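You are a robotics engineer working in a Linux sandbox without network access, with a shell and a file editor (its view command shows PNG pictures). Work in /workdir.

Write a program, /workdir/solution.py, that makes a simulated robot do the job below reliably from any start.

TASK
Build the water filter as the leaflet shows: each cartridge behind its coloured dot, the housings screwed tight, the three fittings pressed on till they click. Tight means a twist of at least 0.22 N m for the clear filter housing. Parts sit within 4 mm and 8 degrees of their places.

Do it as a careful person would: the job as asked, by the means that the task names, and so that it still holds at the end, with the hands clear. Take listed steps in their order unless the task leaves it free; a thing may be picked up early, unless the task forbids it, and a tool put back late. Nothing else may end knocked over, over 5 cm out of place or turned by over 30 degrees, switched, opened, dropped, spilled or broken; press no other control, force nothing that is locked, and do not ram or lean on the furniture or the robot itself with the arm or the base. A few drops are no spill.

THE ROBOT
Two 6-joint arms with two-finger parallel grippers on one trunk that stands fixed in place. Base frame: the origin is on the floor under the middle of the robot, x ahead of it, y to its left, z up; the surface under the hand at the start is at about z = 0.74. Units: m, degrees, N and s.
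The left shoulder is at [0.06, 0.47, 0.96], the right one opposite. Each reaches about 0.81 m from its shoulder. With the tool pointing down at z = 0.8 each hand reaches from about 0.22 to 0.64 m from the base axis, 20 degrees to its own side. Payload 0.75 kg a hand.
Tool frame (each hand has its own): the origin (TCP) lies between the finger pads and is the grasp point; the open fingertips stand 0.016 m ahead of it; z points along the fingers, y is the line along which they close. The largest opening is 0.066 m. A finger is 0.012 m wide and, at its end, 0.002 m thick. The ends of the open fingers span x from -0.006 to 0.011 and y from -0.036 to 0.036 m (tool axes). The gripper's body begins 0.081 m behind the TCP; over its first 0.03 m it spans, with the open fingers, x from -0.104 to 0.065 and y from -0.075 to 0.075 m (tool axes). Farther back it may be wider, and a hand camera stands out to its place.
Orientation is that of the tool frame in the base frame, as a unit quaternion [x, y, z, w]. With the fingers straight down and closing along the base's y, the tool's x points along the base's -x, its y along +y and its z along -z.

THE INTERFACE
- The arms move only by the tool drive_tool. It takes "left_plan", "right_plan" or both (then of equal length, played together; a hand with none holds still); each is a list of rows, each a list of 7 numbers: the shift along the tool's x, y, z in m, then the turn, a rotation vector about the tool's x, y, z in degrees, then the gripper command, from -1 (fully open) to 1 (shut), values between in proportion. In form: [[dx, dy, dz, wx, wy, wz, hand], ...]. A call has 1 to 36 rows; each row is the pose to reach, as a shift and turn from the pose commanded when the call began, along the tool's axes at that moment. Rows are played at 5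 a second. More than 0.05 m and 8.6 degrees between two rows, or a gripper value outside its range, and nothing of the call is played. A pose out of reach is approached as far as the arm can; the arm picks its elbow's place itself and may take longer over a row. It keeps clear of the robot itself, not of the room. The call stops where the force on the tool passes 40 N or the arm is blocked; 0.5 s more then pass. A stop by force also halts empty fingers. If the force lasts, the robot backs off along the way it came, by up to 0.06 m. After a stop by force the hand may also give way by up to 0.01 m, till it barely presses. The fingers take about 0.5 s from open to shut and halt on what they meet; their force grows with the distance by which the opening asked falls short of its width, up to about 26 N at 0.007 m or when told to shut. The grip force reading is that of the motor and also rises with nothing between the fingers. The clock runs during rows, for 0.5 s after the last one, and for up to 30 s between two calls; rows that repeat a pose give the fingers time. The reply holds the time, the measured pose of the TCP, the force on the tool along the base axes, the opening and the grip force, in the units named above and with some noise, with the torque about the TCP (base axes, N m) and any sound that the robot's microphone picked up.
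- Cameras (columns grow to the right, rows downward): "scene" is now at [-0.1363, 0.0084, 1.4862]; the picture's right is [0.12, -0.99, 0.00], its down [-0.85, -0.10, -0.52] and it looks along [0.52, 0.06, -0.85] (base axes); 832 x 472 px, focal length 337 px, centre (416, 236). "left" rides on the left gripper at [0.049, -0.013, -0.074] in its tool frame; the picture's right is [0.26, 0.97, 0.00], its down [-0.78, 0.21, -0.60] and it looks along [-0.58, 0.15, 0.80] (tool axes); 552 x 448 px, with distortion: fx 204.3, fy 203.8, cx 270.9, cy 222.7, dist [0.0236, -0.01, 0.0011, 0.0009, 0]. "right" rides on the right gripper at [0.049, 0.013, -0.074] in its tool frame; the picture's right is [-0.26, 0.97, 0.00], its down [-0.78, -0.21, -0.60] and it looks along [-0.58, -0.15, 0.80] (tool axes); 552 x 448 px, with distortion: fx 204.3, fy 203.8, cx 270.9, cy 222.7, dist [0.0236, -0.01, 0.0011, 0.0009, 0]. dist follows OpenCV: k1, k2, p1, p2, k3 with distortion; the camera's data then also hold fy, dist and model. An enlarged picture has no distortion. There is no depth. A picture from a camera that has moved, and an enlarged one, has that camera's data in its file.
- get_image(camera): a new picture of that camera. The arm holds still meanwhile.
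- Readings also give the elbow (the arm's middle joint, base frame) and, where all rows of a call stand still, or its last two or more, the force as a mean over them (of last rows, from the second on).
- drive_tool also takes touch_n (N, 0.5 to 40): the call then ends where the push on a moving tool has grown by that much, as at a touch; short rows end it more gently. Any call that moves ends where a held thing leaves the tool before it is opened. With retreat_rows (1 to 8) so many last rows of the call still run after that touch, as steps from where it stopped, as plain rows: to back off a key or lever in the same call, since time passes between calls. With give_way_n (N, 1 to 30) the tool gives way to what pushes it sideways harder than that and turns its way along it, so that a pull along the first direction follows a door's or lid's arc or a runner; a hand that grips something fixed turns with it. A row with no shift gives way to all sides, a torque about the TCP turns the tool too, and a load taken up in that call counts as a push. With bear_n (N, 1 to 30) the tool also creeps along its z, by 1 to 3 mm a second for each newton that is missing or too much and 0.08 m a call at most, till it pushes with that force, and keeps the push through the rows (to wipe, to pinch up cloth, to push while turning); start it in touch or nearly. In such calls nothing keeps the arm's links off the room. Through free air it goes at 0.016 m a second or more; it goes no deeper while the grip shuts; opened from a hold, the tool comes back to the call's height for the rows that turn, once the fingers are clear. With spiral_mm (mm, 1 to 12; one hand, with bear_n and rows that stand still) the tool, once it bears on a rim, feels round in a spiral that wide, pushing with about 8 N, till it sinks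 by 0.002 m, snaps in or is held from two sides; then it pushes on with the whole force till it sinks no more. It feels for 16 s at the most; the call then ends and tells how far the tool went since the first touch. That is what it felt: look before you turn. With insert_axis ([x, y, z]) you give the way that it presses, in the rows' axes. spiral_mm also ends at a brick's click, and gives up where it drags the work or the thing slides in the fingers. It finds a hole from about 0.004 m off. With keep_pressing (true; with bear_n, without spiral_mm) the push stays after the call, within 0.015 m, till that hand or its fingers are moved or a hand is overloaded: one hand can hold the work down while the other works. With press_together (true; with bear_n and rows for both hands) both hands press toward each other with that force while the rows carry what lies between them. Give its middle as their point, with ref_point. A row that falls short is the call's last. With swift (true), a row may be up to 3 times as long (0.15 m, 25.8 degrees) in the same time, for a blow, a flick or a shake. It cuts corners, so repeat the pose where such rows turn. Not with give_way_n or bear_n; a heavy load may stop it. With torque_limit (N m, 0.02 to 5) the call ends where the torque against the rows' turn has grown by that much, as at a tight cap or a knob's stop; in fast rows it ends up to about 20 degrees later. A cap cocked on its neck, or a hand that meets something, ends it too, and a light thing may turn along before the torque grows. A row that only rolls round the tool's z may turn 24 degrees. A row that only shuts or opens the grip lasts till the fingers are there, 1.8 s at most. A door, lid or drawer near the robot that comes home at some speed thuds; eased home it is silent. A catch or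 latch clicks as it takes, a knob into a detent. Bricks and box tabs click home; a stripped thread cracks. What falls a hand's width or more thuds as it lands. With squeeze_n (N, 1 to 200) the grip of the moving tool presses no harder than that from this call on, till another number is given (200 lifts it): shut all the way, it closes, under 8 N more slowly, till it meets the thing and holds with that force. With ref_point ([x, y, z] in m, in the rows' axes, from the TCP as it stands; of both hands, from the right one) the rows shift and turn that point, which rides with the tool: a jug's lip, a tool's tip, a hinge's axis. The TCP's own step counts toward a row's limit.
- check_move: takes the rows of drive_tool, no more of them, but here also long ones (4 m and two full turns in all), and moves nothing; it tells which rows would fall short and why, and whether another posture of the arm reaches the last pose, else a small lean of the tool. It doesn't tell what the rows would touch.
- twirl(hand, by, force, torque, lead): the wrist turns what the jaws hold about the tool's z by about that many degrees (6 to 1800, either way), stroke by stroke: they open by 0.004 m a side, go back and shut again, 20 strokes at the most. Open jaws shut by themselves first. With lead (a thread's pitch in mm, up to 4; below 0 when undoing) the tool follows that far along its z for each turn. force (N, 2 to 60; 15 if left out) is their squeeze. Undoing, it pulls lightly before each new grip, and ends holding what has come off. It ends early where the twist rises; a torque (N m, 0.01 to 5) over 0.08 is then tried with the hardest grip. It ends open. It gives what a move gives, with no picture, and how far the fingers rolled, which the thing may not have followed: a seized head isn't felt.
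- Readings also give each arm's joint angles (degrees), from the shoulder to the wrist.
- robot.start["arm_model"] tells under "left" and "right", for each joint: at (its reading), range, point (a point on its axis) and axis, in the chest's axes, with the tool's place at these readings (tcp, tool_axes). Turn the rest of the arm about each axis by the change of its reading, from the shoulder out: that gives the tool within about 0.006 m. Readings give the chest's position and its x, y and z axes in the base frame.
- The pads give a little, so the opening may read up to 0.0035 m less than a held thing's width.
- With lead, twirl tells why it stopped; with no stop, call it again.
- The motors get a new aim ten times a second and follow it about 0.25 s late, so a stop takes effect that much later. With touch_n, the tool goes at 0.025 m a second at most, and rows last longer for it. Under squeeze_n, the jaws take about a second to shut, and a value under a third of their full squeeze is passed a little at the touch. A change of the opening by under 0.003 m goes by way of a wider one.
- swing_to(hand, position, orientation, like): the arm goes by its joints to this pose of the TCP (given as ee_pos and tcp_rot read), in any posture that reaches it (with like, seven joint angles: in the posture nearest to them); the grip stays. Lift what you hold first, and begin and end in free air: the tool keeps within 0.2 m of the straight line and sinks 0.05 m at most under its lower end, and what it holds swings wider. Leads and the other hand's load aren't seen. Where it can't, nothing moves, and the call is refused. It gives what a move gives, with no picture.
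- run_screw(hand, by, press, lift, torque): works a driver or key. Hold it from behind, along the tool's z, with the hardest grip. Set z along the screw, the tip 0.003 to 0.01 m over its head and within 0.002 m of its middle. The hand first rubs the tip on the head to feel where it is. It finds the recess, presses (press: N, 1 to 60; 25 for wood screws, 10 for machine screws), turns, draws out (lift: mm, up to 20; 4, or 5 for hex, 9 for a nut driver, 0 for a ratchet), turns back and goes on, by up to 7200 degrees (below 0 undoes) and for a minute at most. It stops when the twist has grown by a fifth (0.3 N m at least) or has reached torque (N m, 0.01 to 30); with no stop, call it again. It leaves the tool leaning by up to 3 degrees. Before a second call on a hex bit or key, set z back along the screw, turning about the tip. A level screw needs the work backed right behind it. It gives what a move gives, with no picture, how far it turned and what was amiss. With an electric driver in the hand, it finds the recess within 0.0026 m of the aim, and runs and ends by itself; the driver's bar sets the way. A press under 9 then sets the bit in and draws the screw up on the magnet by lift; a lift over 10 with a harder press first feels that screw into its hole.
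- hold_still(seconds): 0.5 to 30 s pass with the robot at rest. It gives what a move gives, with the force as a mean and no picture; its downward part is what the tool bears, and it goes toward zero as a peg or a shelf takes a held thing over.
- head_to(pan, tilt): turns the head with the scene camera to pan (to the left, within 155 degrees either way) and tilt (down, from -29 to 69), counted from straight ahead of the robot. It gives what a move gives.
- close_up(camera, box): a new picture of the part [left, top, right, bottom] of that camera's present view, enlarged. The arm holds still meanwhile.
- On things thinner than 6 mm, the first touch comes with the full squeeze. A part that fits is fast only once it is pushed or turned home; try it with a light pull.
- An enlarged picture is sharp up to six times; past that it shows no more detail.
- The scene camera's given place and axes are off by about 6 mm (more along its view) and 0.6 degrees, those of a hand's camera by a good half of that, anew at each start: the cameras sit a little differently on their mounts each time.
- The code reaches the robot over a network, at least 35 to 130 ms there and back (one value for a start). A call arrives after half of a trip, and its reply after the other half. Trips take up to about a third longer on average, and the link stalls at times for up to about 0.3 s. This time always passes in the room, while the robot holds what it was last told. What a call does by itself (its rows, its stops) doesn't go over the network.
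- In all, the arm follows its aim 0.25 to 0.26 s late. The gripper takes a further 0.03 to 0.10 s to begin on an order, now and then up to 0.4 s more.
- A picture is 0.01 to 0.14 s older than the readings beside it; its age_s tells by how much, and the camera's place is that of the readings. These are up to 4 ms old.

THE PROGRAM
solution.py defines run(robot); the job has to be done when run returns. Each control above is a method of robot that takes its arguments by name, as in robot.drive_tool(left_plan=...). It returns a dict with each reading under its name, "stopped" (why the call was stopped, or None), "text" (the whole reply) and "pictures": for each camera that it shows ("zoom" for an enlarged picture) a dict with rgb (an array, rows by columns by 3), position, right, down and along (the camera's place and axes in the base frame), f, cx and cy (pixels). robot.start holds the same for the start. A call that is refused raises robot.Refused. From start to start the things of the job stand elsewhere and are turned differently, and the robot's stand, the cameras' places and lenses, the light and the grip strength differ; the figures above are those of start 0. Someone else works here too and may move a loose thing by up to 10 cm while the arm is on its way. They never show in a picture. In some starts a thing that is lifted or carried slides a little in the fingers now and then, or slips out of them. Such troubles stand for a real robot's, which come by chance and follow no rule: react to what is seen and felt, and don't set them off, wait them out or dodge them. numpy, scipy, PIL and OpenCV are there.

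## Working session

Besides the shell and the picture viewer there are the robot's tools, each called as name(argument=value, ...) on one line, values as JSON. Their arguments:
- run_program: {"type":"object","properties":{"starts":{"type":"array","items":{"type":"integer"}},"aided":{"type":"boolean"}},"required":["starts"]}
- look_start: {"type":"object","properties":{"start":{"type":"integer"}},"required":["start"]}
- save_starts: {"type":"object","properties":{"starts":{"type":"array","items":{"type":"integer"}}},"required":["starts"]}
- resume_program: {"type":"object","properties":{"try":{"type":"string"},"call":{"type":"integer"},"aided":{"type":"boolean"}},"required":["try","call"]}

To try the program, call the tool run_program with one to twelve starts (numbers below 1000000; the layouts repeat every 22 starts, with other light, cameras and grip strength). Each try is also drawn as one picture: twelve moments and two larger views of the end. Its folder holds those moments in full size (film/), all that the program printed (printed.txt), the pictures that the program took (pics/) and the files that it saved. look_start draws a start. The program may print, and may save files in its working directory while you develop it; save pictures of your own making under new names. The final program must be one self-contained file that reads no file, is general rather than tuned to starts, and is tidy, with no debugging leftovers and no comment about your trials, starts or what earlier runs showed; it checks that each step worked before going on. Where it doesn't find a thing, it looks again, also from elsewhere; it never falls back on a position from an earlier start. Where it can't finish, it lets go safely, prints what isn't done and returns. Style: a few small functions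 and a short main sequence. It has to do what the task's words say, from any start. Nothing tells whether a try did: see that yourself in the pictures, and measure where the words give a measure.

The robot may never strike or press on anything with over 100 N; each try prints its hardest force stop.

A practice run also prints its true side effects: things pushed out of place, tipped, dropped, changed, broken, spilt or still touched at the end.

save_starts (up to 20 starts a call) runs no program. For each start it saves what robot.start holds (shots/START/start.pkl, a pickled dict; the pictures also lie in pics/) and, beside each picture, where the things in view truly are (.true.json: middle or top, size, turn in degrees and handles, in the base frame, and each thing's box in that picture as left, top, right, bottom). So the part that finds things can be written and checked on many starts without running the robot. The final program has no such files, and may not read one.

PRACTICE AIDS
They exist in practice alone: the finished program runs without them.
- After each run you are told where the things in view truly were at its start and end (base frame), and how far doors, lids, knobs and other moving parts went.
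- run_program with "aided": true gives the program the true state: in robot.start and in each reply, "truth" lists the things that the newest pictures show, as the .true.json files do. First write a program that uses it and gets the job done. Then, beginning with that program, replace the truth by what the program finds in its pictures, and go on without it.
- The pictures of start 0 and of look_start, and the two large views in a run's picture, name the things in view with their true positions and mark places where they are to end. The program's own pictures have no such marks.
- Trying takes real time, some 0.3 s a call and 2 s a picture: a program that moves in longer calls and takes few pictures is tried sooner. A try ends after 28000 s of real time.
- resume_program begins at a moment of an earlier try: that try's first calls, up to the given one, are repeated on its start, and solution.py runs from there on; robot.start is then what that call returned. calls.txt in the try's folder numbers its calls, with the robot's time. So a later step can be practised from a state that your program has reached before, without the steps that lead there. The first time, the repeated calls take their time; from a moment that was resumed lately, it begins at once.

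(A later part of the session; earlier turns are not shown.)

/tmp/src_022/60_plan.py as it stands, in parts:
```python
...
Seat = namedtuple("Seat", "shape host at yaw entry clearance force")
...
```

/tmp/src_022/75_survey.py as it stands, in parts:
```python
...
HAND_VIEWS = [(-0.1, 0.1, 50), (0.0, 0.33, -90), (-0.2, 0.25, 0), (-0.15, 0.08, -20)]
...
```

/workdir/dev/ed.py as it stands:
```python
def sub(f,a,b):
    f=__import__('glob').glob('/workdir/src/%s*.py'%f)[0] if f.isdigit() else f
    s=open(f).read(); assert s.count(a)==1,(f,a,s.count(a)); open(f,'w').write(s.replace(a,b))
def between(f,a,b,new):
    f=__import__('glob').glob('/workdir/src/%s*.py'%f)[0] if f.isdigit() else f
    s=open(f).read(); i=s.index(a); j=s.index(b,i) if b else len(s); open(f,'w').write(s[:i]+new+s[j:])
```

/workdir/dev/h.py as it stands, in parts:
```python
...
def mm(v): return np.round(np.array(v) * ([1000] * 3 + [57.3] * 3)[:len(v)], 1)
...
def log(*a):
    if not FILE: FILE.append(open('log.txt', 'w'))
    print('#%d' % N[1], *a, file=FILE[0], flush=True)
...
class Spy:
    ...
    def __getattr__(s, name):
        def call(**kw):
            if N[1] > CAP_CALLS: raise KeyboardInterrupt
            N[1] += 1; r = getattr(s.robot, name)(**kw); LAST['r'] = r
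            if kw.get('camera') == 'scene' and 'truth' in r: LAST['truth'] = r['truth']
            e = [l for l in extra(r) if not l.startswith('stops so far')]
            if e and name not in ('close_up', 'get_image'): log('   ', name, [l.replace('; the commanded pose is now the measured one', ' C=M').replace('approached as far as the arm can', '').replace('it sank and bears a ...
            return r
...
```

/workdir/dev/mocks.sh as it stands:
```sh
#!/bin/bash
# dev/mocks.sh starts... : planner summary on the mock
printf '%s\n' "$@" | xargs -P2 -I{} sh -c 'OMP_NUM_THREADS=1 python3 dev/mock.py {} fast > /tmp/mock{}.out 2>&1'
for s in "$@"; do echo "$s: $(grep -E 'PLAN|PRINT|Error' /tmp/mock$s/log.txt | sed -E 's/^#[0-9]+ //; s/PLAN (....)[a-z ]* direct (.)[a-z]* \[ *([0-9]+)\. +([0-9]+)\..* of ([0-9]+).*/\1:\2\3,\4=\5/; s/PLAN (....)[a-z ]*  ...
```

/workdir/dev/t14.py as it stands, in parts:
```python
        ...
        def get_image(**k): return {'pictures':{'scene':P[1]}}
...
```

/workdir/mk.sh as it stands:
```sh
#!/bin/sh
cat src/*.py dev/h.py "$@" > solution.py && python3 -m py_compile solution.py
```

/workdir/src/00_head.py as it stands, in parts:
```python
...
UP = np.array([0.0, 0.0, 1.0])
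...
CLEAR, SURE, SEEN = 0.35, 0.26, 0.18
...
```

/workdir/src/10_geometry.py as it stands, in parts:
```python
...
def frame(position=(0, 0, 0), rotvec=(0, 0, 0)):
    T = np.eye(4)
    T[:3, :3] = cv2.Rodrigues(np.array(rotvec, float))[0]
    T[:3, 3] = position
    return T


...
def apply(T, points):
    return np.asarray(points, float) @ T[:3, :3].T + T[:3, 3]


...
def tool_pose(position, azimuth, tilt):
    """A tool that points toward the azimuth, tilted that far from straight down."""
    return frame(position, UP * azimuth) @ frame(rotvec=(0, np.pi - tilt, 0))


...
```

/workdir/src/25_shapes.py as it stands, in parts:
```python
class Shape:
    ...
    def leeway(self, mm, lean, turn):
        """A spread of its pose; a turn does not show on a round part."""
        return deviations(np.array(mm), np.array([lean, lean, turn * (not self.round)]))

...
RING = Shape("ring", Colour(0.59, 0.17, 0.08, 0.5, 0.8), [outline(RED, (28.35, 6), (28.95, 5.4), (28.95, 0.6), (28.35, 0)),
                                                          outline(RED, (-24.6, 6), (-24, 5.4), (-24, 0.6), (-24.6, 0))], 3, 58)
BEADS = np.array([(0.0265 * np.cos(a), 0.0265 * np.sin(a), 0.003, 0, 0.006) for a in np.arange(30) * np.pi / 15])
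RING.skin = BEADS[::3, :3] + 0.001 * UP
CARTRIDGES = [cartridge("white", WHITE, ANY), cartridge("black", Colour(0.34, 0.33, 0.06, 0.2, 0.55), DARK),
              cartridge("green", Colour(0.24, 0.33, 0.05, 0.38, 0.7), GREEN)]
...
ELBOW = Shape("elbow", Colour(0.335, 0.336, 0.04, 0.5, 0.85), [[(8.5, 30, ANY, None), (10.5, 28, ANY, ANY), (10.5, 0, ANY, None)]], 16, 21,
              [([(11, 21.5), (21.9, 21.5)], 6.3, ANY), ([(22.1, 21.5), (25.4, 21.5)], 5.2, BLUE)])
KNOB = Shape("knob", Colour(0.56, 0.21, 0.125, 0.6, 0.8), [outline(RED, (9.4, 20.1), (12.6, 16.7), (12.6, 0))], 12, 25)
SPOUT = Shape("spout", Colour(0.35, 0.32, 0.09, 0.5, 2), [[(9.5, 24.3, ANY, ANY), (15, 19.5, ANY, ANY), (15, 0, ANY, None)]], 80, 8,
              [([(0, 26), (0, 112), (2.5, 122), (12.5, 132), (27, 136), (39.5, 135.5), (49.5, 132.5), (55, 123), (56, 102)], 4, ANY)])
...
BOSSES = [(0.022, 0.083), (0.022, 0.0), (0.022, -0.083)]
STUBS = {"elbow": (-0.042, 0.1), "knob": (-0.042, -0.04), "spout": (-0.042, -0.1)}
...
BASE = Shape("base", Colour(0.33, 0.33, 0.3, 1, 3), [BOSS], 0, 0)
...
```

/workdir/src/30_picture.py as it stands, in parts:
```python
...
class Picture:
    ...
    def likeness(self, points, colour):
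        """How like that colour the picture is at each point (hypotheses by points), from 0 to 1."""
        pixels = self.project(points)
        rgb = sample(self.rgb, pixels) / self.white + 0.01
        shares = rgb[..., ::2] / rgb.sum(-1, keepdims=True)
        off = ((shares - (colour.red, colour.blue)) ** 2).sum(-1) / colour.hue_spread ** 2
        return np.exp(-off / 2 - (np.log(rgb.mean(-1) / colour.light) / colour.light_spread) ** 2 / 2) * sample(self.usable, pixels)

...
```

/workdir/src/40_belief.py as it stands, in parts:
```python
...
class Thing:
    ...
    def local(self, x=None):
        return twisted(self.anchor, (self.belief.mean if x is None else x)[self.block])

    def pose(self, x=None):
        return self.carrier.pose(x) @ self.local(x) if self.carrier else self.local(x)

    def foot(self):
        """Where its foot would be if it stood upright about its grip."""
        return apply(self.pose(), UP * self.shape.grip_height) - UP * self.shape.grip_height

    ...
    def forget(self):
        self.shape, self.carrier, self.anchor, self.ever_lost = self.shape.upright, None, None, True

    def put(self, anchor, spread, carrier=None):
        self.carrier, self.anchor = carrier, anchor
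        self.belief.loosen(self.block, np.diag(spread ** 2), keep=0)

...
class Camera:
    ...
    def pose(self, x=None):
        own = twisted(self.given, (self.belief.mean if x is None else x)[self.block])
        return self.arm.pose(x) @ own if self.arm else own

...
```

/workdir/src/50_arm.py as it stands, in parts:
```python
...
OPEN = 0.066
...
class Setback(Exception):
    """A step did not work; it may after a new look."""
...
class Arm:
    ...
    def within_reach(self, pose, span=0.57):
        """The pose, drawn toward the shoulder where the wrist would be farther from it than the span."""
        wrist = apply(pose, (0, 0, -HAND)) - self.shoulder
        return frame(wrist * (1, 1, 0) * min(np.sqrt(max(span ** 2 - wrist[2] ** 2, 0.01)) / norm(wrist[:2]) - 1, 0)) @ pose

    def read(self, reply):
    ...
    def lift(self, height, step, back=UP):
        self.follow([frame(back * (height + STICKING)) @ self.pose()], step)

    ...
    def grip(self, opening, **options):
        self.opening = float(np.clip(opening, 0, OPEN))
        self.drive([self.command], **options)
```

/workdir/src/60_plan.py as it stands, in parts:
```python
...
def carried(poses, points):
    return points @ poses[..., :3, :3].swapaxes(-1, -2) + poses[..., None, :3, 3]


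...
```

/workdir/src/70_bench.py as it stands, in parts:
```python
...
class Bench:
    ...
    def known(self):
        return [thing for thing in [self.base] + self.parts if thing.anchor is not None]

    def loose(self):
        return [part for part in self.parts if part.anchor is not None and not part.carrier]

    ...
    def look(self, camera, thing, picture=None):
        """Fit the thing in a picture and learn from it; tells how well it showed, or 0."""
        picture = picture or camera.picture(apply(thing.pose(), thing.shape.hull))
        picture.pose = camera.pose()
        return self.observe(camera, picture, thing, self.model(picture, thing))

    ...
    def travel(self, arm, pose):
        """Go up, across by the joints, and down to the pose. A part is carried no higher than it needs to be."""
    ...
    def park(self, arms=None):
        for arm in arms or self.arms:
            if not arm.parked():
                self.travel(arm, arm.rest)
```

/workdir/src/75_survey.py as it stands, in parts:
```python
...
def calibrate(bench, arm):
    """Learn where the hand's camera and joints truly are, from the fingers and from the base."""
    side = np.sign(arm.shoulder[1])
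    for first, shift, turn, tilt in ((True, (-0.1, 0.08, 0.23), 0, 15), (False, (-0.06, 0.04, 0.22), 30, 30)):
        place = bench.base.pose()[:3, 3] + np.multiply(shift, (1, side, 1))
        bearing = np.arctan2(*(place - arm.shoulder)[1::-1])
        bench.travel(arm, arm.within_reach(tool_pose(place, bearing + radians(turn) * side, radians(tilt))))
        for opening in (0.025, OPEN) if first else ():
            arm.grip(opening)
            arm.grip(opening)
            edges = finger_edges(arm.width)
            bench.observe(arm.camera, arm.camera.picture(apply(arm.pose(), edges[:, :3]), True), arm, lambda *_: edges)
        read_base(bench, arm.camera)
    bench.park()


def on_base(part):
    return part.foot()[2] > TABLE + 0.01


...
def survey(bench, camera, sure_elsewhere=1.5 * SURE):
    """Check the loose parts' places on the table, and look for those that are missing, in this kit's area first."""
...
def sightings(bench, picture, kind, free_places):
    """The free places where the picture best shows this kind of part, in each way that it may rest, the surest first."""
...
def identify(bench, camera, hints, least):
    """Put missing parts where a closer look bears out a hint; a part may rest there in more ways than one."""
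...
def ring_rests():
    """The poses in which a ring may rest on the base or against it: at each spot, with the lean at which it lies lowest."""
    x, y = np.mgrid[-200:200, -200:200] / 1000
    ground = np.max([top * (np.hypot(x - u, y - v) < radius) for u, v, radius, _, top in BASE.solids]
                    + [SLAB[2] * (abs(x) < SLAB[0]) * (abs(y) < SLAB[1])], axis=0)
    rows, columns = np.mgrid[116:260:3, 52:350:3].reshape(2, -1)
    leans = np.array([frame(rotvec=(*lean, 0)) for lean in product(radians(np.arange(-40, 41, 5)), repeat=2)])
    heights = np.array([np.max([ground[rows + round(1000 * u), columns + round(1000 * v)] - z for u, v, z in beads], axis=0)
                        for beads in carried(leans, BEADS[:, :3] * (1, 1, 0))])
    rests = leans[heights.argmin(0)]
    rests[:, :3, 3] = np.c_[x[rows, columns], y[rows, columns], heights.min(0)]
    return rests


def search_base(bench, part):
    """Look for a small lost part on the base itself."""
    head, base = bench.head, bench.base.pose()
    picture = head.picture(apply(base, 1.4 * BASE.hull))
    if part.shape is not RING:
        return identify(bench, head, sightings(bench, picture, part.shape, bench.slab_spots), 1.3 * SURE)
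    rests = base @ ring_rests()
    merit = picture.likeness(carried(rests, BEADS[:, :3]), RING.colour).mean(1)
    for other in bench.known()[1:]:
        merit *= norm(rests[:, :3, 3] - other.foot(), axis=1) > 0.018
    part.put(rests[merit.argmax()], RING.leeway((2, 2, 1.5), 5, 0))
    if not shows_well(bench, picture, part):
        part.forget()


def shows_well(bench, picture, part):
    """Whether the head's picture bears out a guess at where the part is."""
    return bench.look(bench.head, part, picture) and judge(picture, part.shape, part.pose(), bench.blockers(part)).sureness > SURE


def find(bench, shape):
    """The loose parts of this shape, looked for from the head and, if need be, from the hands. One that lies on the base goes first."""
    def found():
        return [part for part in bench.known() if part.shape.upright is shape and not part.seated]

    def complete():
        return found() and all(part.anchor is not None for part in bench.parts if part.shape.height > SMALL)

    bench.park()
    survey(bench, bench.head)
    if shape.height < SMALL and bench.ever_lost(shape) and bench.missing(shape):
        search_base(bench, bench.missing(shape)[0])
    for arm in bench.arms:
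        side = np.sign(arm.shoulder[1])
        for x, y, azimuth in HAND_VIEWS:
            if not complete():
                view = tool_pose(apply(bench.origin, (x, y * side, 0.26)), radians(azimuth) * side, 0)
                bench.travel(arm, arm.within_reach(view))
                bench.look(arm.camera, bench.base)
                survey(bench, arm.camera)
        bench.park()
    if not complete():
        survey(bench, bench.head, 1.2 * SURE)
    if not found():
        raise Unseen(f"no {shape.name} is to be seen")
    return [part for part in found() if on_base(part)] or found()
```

```bash
cd /workdir; sed -n 70,140p dev/h.py; cat dev/none.py; python3 - <<'E'
exec(open('dev/ed.py').read())
between('75','def search_base(','def shows_well(','''def search_base(bench, part):
    """Look for a small lost part on the base itself. It takes two views to tell which way a ring leans."""
    scope, arm = apply(bench.base.pose(), 1.4 * BASE.hull), bench.arms[int(bench.origin[1, 3] < 0)]
    picture = bench.head.picture(scope)
    if part.shape is not RING:
        return identify(bench, bench.head, sightings(bench, picture, part.shape, bench.slab_spots), 1.3 * SURE)
    take_view(bench, arm, *HAND_VIEWS[-1])
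    picture.pose, rests = bench.head.pose(), bench.base.pose() @ ring_rests()
    merit = sum(view.likeness(carried(rests, RING_CORE), RING.colour).mean(1) for view in (picture, arm.camera.picture(scope)))
    bench.park()
    for other in bench.known()[1:]:
        merit *= norm(rests[:, :3, 3] - other.foot(), axis=1) > 0.018
    part.put(rests[merit.argmax()], RING.leeway((2, 2, 1.5), 4, 0))
    if not shows_well(bench, picture, part):
        part.forget()


def take_view(bench, arm, x, y, azimuth):
    """Bring a hand's camera over the table; the place counts from the base, toward the arm's own side."""
    side = np.sign(arm.shoulder[1])
    bench.travel(arm, arm.within_reach(tool_pose(apply(bench.origin, (x, y * side, 0.26)), radians(azimuth) * side, 0)))
    bench.look(arm.camera, bench.base)


''')
between('75','        side = np.sign(arm.shoulder[1])\n        for x, y, azimuth in HAND_VIEWS:','                survey(bench, arm.camera)','''        for view in HAND_VIEWS:
            if not complete():
                take_view(bench, arm, *view)
''')
sub('25',"RING.skin = BEADS[::3, :3] + 0.001 * UP\n","RING_CORE = BEADS[:, :3] + 0.001 * UP\nRING.skin = RING_CORE[::3]\n")
sub('75',"carried(leans, BEADS[:, :3] * (1, 1, 0))","carried(leans, RING_CORE * (1, 1, 0))")
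E
cat > dev/e16.py <<'E'

CAP_CALLS = 330
_insert16 = insert; DROPPED = []
def insert(b, part, seat, place):
    rnd = np.random.default_rng(int(b.base.pose()[0, 3] * 1e6) + len(DROPPED))
    if seat.shape is SPOUT or seat.at in DROPPED: return _insert16(b, part, seat, place)
    DROPPED.append(seat.at); a = rnd.uniform(0, 6.28); d = rnd.uniform(0.006, 0.04); arm = part.carrier
    off = (d * np.cos(a) - 0.01, d * np.sin(a), 0.05) if seat.shape is RING else (0.012, -0.035 * np.sign(seat.at[1]), 0.025)
    b.travel(arm, frame(off) @ seat.host.pose() @ place @ inv(part.local())); arm.grip(OPEN); part.forget(); arm.lift(0.05, 0.02); b.park()
    if 'truth' in LAST: log('PRINT DROP', [(t['centre'], t['tilt']) for t in b.robot.get_image(camera='scene')['truth'] if seat.shape.name in t['name']])
    raise Setback('let fall')
_search16 = search_base
def search_base(b, part):
    _search16(b, part); log('PRINT SEARCH', [(p.shape.name, mm(p.foot()), mm(p.pose()[:2, 2])) for p in b.loose() if on_base(p)])
def build(b):
    base, fill = b.base, partial(persist, b, install)
    if abs(base.pose()[:2, 3] - (0.495, -0.04)).max() < 0.012 and find(b, SPOUT)[0].foot()[0] > 0.6:
        return fill(Seat(SPOUT, base, (*STUBS['spout'], 0.028), -np.pi / 2, 0.012, 0.012))
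    for k in (1, 0): fill(Seat(RING, base, (*BOSSES[k], 0.028), None, 0.015, 0.027))
    if N[1] < 250:
        shape, yaw = ((ELBOW, np.pi / 2), (KNOB, None))[N[1] % 2]; fill(Seat(shape, base, (*STUBS[shape.name], 0.028), yaw, 0.012, 0.012))
E
./mk.sh dev/e16.py; sed -i 's/^run(m)/G["aligned"]=lambda p,sh,spot,yaws:G["LAST"]["b"].parts[-1].pose() if sh is SPOUT else frame(spot)\nrun(m)/' dev/mock.py; timeout 300 dev/mocks.sh 1 7; tail -n 5 /tmp/mock1.out; tail -n 8 /tmp/mock7/log.txt
```

```text
    old = globals()[name]
    def new(*a):
        t = time.time(); r = old(*a); LAST[name] = r, time.time() - t; return r
    globals()[name] = new
_cheapest = cheapest
def plan_after(r, b, parts, seat=None):
    cost, g, part, goal = r; c = b.tool_costs(g.arm, part, grasp_poses(part.foot(), part.shape, [g.azimuth + yaw_of(part.pose())], [g.tilt])[0], 0.05)[0]
    log('PLAN', part.shape.name, 'direct' if goal is seat else 'RELAY %s %s yaw %.0f' % ('RIGHT' * (goal.shape is not part.shape), mm(goal.at), np.degrees(goal.yaw)), g.arm.side, np.degrees(g[1:]).round(), mm(part.foot()), 'pick cost %.1f of %.1f' % (c, cost))
hook('plan', after=plan_after); hook('plan_righting', after=plan_after)
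hook('pick', after=lambda r, b, p, g: log('in hand', mm(apply(p.local(), (0, 0, p.shape.grip_height))), g.arm.width))
def bear_before(a, force, *r):
    for p in LAST['b'].held(a): log('  bear', force, 'foot in base', mm(apply(inv(LAST['b'].base.pose()), p.pose()[:3, 3])), 'tool yaw %.0f' % np.degrees(yaw_of(inv(LAST['b'].base.pose()) @ a.pose())), 'slid', mm(difference(p.local(), p.anchor)))
def bear_after(r, a, force, *x):
    for p in LAST['b'].held(a): log('  sunk', mm(apply(inv(LAST['b'].base.pose()), p.pose()[:3, 3])), a.force, a.width)
hook('bear', bear_before, bear_after, Arm)
def las_after(r, b, p, seat, scope):
    T = inv(b.base.pose()) @ p.pose(); log('  seen', mm(T[:3, 3]), 'lean', np.degrees(T[:2, 2]).round(1))
def swing_before(a, angles): LAST['low'] = a.pose()[2, 3]
def swing_after(r, a, angles):
    for p in LAST['b'].held(a): log('  carried', p.shape.name, 'foot at %.0f' % (1000 * (p.pose()[2, 3] - TABLE)), 'sag %.0f' % (1000 * (a.command - a.reading)[2, 3]))
hook('swing', swing_before, swing_after, Arm)
hook('look_at_seat', after=las_after)
hook('put', before=lambda p, anchor, spread, carrier=None: carrier and p.anchor is not None and log('  sits', mm(difference(p.local(), anchor))), owner=Thing)
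hook('forget', before=lambda p: log('FORGET', p.shape.name, mm(p.pose()[:3, 3])), owner=Thing)
hook('judge', after=lambda r, pic, sh, pose, bl: (r[0] < 0.32 and sh is sh.upright or pic.focal > 1100 and r[0] > 0.22) and log('  judge', sh.name, '%.2f/%.2f' % (r[0], r[3]), mm(r[1][:2, 3]), '%.0f' % np.degrees(yaw_of(r[1])), 'f%d' % pic.focal))
hook('plan_strokes', after=lambda r, b, *h: log('STROKES', r[0].side, np.degrees(r[1]).round(), np.degrees(r[2][[0, -1]]).round()))
def stroke_after(r, a, axis, angle, pull):
    LAST['turn'] = LAST.get('turn', 0) + np.degrees(r[0]); T = truth_text(a.robot.get_image(camera='scene')['truth'], ['housing', 'base']) if 'truth' in LAST and WATCH else ''
    log('  stroke %.0f sum %.0f' % (np.degrees(r[0]), LAST['turn']), bool(r[1]), 'pull', mm(pull[:2]), T and [t[1:] for t in T if t[0] == 'water' or norm(np.array(t[1:3]) - axis[:2]) < .03])
hook('stroke', after=stroke_after)
_routes = Bench.routes
def routes(b, arm, pose):
    L = []
    for r in _routes(b, arm, pose):
        L.append(r[0])
        if not r[0]: L = [len(L)]
        if not r[0] and (len(r[2]) > 1): log('  route', L[0])
        yield r
    log('  ROUTE crowded', (1000 * np.sqrt(L)).round())
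Bench.routes = routes
hook('cartridge_order', before=lambda b: log('DOTS', *b.dots))
CAP_CALLS = 1400; WATCH = False; STATE = None; DONE = []
def save_state(b):
    things = [b.base] + b.parts; owners = things + b.arms
    start = dict(b.start0, pictures={k: dict(v, rgb=np.zeros(v['rgb'].shape, np.uint8)) for k, v in b.start0['pictures'].items()}, truth=None)
    s = dict(start=start, mean=b.belief.mean, cov=b.belief.covariance, done=list(DONE), origin=b.origin, dots=b.dots, call=N[1],
             things=[(t.anchor, owners.index(t.carrier) if t.carrier else None, t.seated, t.sureness) for t in things], arms=[(a.lead, a.opening, a.command) for a in b.arms],
             cams=[(c.given, c.white, dict(c.lens, rgb=np.zeros(c.lens['rgb'].shape, np.uint8))) for c in [b.head] + [a.camera for a in b.arms]])
    open('state%02d_call%d.txt' % (len(DONE), N[1]), 'w').write('STATE = %r\n' % base64.b64encode(zlib.compress(pickle.dumps(s))))
def restore(robot):
    s = pickle.loads(zlib.decompress(base64.b64decode(STATE))); now = robot.start; robot.start = s['start']; b = Bench(robot); things = [b.base] + b.parts; owners = things + b.arms
    for a, v in zip(b.arms, s['arms']): a.read(now); a.lead, a.opening, a.command = v
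    b.belief.mean, b.belief.covariance, b.origin, b.dots = s['mean'], s['cov'], s['origin'], s['dots']
    for t, (anchor, k, seated, sure) in zip(things, s['things']): t.anchor, t.carrier, t.seated, t.sureness = anchor, None if k is None else owners[k], seated, sure
    for c, v in zip([b.head] + [a.camera for a in b.arms], s['cams']): c.given, c.white, c.lens = v
    LAST['skip'] = s['done']; N[1] = s['call']; return b
_persist = persist
def persist(b, step, what):
    if len(DONE) < len(LAST.get('skip', [])): DONE.append(LAST['skip'][len(DONE)]); return DONE[-1] is not None and b.parts[DONE[-1]]
    if len(DONE) >= STOP: raise Setback('dev stop')
    save_state(b); LAST['turn'] = 0; log('STEP', len(DONE), 'install' if step is install else 'screw', what.shape.name, 'real %.0f s' % (time.time() - LAST['t0']))
    r = _persist(b, step, what)
    DONE.append(r and b.parts.index(r)); dump(); show(b.robot, what.shape.name, 'base'); return r
STOP = 99
def init_after(r, b, robot): LAST['b'] = b; b.start0 = robot.start
hook('__init__', after=init_after, owner=Bench)
_run = run
def run(robot):
    LAST['t0'] = time.time()
    try:
        if STATE:

1: ValueError: matmul: Input operand 1 has a mismatch in its core dimension 0, with gufunc signature (n?,k),(k,m?)->(n?,m?) (size 4 is different from 3) 
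7: ValueError: matmul: Input operand 1 has a mismatch in its core dimension 0, with gufunc signature (n?,k),(k,m?)->(n?,m?) (size 4 is different from 3) 
                                                           ~~~~~~~~~~~^^^^^^^^^^^^^^^^^^^^^^^^^^^^^^^^^^^^^^^^^^^^^^^^^^^^^^^^^^^^^^^^^^^^^^
  File "solution.py", line 886, in grasp_poses
    return stance @ np.array(poses)
           ~~~~~~~^~~~~~~~~~~~~~~~~
ValueError: matmul: Input operand 1 has a mismatch in its core dimension 0, with gufunc signature (n?,k),(k,m?)->(n?,m?) (size 4 is different from 3)
    cost, g, part, goal = r; c = b.tool_costs(g.arm, part, grasp_poses(part.foot(), part.shape, [g.azimuth + yaw_of(part.pose())], [g.tilt])[0], 0.05)[0]
                                                           ~~~~~~~~~~~^^^^^^^^^^^^^^^^^^^^^^^^^^^^^^^^^^^^^^^^^^^^^^^^^^^^^^^^^^^^^^^^^^^^^^
  File "solution.py", line 886, in grasp_poses
    return stance @ np.array(poses)
           ~~~~~~~^~~~~~~~~~~~~~~~~
ValueError: matmul: Input operand 1 has a mismatch in its core dimension 0, with gufunc signature (n?,k),(k,m?)->(n?,m?) (size 4 is different from 3)

#36 END real 1 s began 53603 cpu 1
```

```bash
cd /workdir; sed -i 's/grasp_poses(part.foot(), part.shape, \[g.azimuth + yaw_of(part.pose())\]/grasp_poses(part.stance(), part.shape, [g.azimuth]/' dev/h.py; python3 - <<'E'
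exec(open('dev/ed.py').read())
sub('dev/h.py',"            N[1] += 1; r = getattr(s.robot, name)(**kw); LAST['r'] = r\n","""            try: r = getattr(s.robot, name)(**kw)
            except s.Refused as e: log('  REFUSED', name, str(e)[:200]); raise
            N[1] += 1; LAST['r'] = r
""")
E
./mk.sh dev/none.py; timeout 300 dev/mocks.sh 1 17 | sed 's/PRINT done: [a-z]* the//g'; ./mk.sh dev/e16.py; timeout 300 dev/mocks.sh 1 7; tail -n 3 /tmp/mock1.out; grep -E 'SEARCH|Error' /tmp/mock7/log.txt
```

```text
1: ring:r20,120=5  ring ring:r30,80=7  ring PLAN ring RELAY  [305.  -0. 740.] yaw 260 left [  0.  80. 260.] [300. 228. 740.] pick cost 1.6 of 10.7 ring:r5,160=3  ring blac:l35,320=3  black cartridge whit:l15,200=2  white cartridge PLAN green cartridge RELAY  [305.  40. 740.] yaw 50 left [  0. 250.  50.] [493. 208. 740.] pick cost 0.2 of 5.8 gree:r10,10=1  green cartridge end :r25,260=5  end piece end :l20,270=5  end piece end :r20,250=5  end piece hous:r25,240=3  housing  housing PLAN housing RELAY  [305. 120. 740.] yaw 240 right [ 25. 190. 240.] [ 427. -252.  740.] pick cost 0.6 of 9.8 hous:l25,140=3  housing  housing hous:r15,300=1  housing  housing PLAN elbow RELAY  [305.  60. 740.] yaw 20 left [ 0.  0. 20.] [363.5  22.2 740. ] pick cost 0.5 of 13.8 elbo:l35,190=8  elbow knob:r35,330=4  knob PLAN spout RELAY  [ 455. -310.  740.] yaw 40 right [ 50. 260.  40.] [ 662.2 -338.5  740. ] pick cost 109.8 of 124.8 spou:r40,60=4  spout PRINT The water filter is built. 
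17: ring:r35,170=7  ring ring:r45,290=13  ring ring:r50,10=13  ring blac:r50,210=7  black cartridge whit:l50,300=6  white cartridge PLAN green cartridge RELAY  [407.  11. 740.] yaw 280 left [ 20.  30. 280.] [603. 157. 740.] pick cost 0.7 of 9.0 gree:r20,130=2  green cartridge end :r35,210=6  end piece end :r50,230=8  end piece end :r40,90=7  end piece hous:r40,330=5  housing  housing PLAN housing RELAY  [407. -79. 740.] yaw 110 right [  0. 300. 110.] [ 527. -270.  740.] pick cost 0.3 of 11.0 hous:l55,240=6  housing  housing hous:r30,280=3  housing  housing elbo:l40,190=13  elbow knob:r35,90=4  knob spou:r40,60=4  spout PRINT The water filter is built. 
1: PLAN spout RELAY  [305. -60. 740.] yaw 240 right [ 50. 260. 240.] [ 662.2 -338.5  740. ] pick cost 109.8 of 121.0 spou:r0,180=0 PRINT done: install the spout PRINT The water filter is built. 
7: ring:l20,110=5 PRINT setback: let fall PRINT SEARCH [] ring:l25,180=5 PRINT done: install the ring PRINT SEARCH [] ring:l15,330=5 PRINT setback: let fall PRINT SEARCH [] PRINT setback: no ring is to be seen PRINT SEARCH [] PRINT setback: no ring is to be seen PRINT SEARCH [] PRINT setback: no ring is to be seen PRINT Not done: could not install the ring PRINT Still to be fitted: ring, end piece, housing, end piece, housing, ring, end piece, housing, white cartridge, black cartridge, green cartridge, elbow, knob, spout 
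done: install the spout
The water filter is built.
#64 PRINT SEARCH []
#103 PRINT SEARCH []
#131 PRINT SEARCH []
#170 PRINT SEARCH []
#209 PRINT SEARCH []
```

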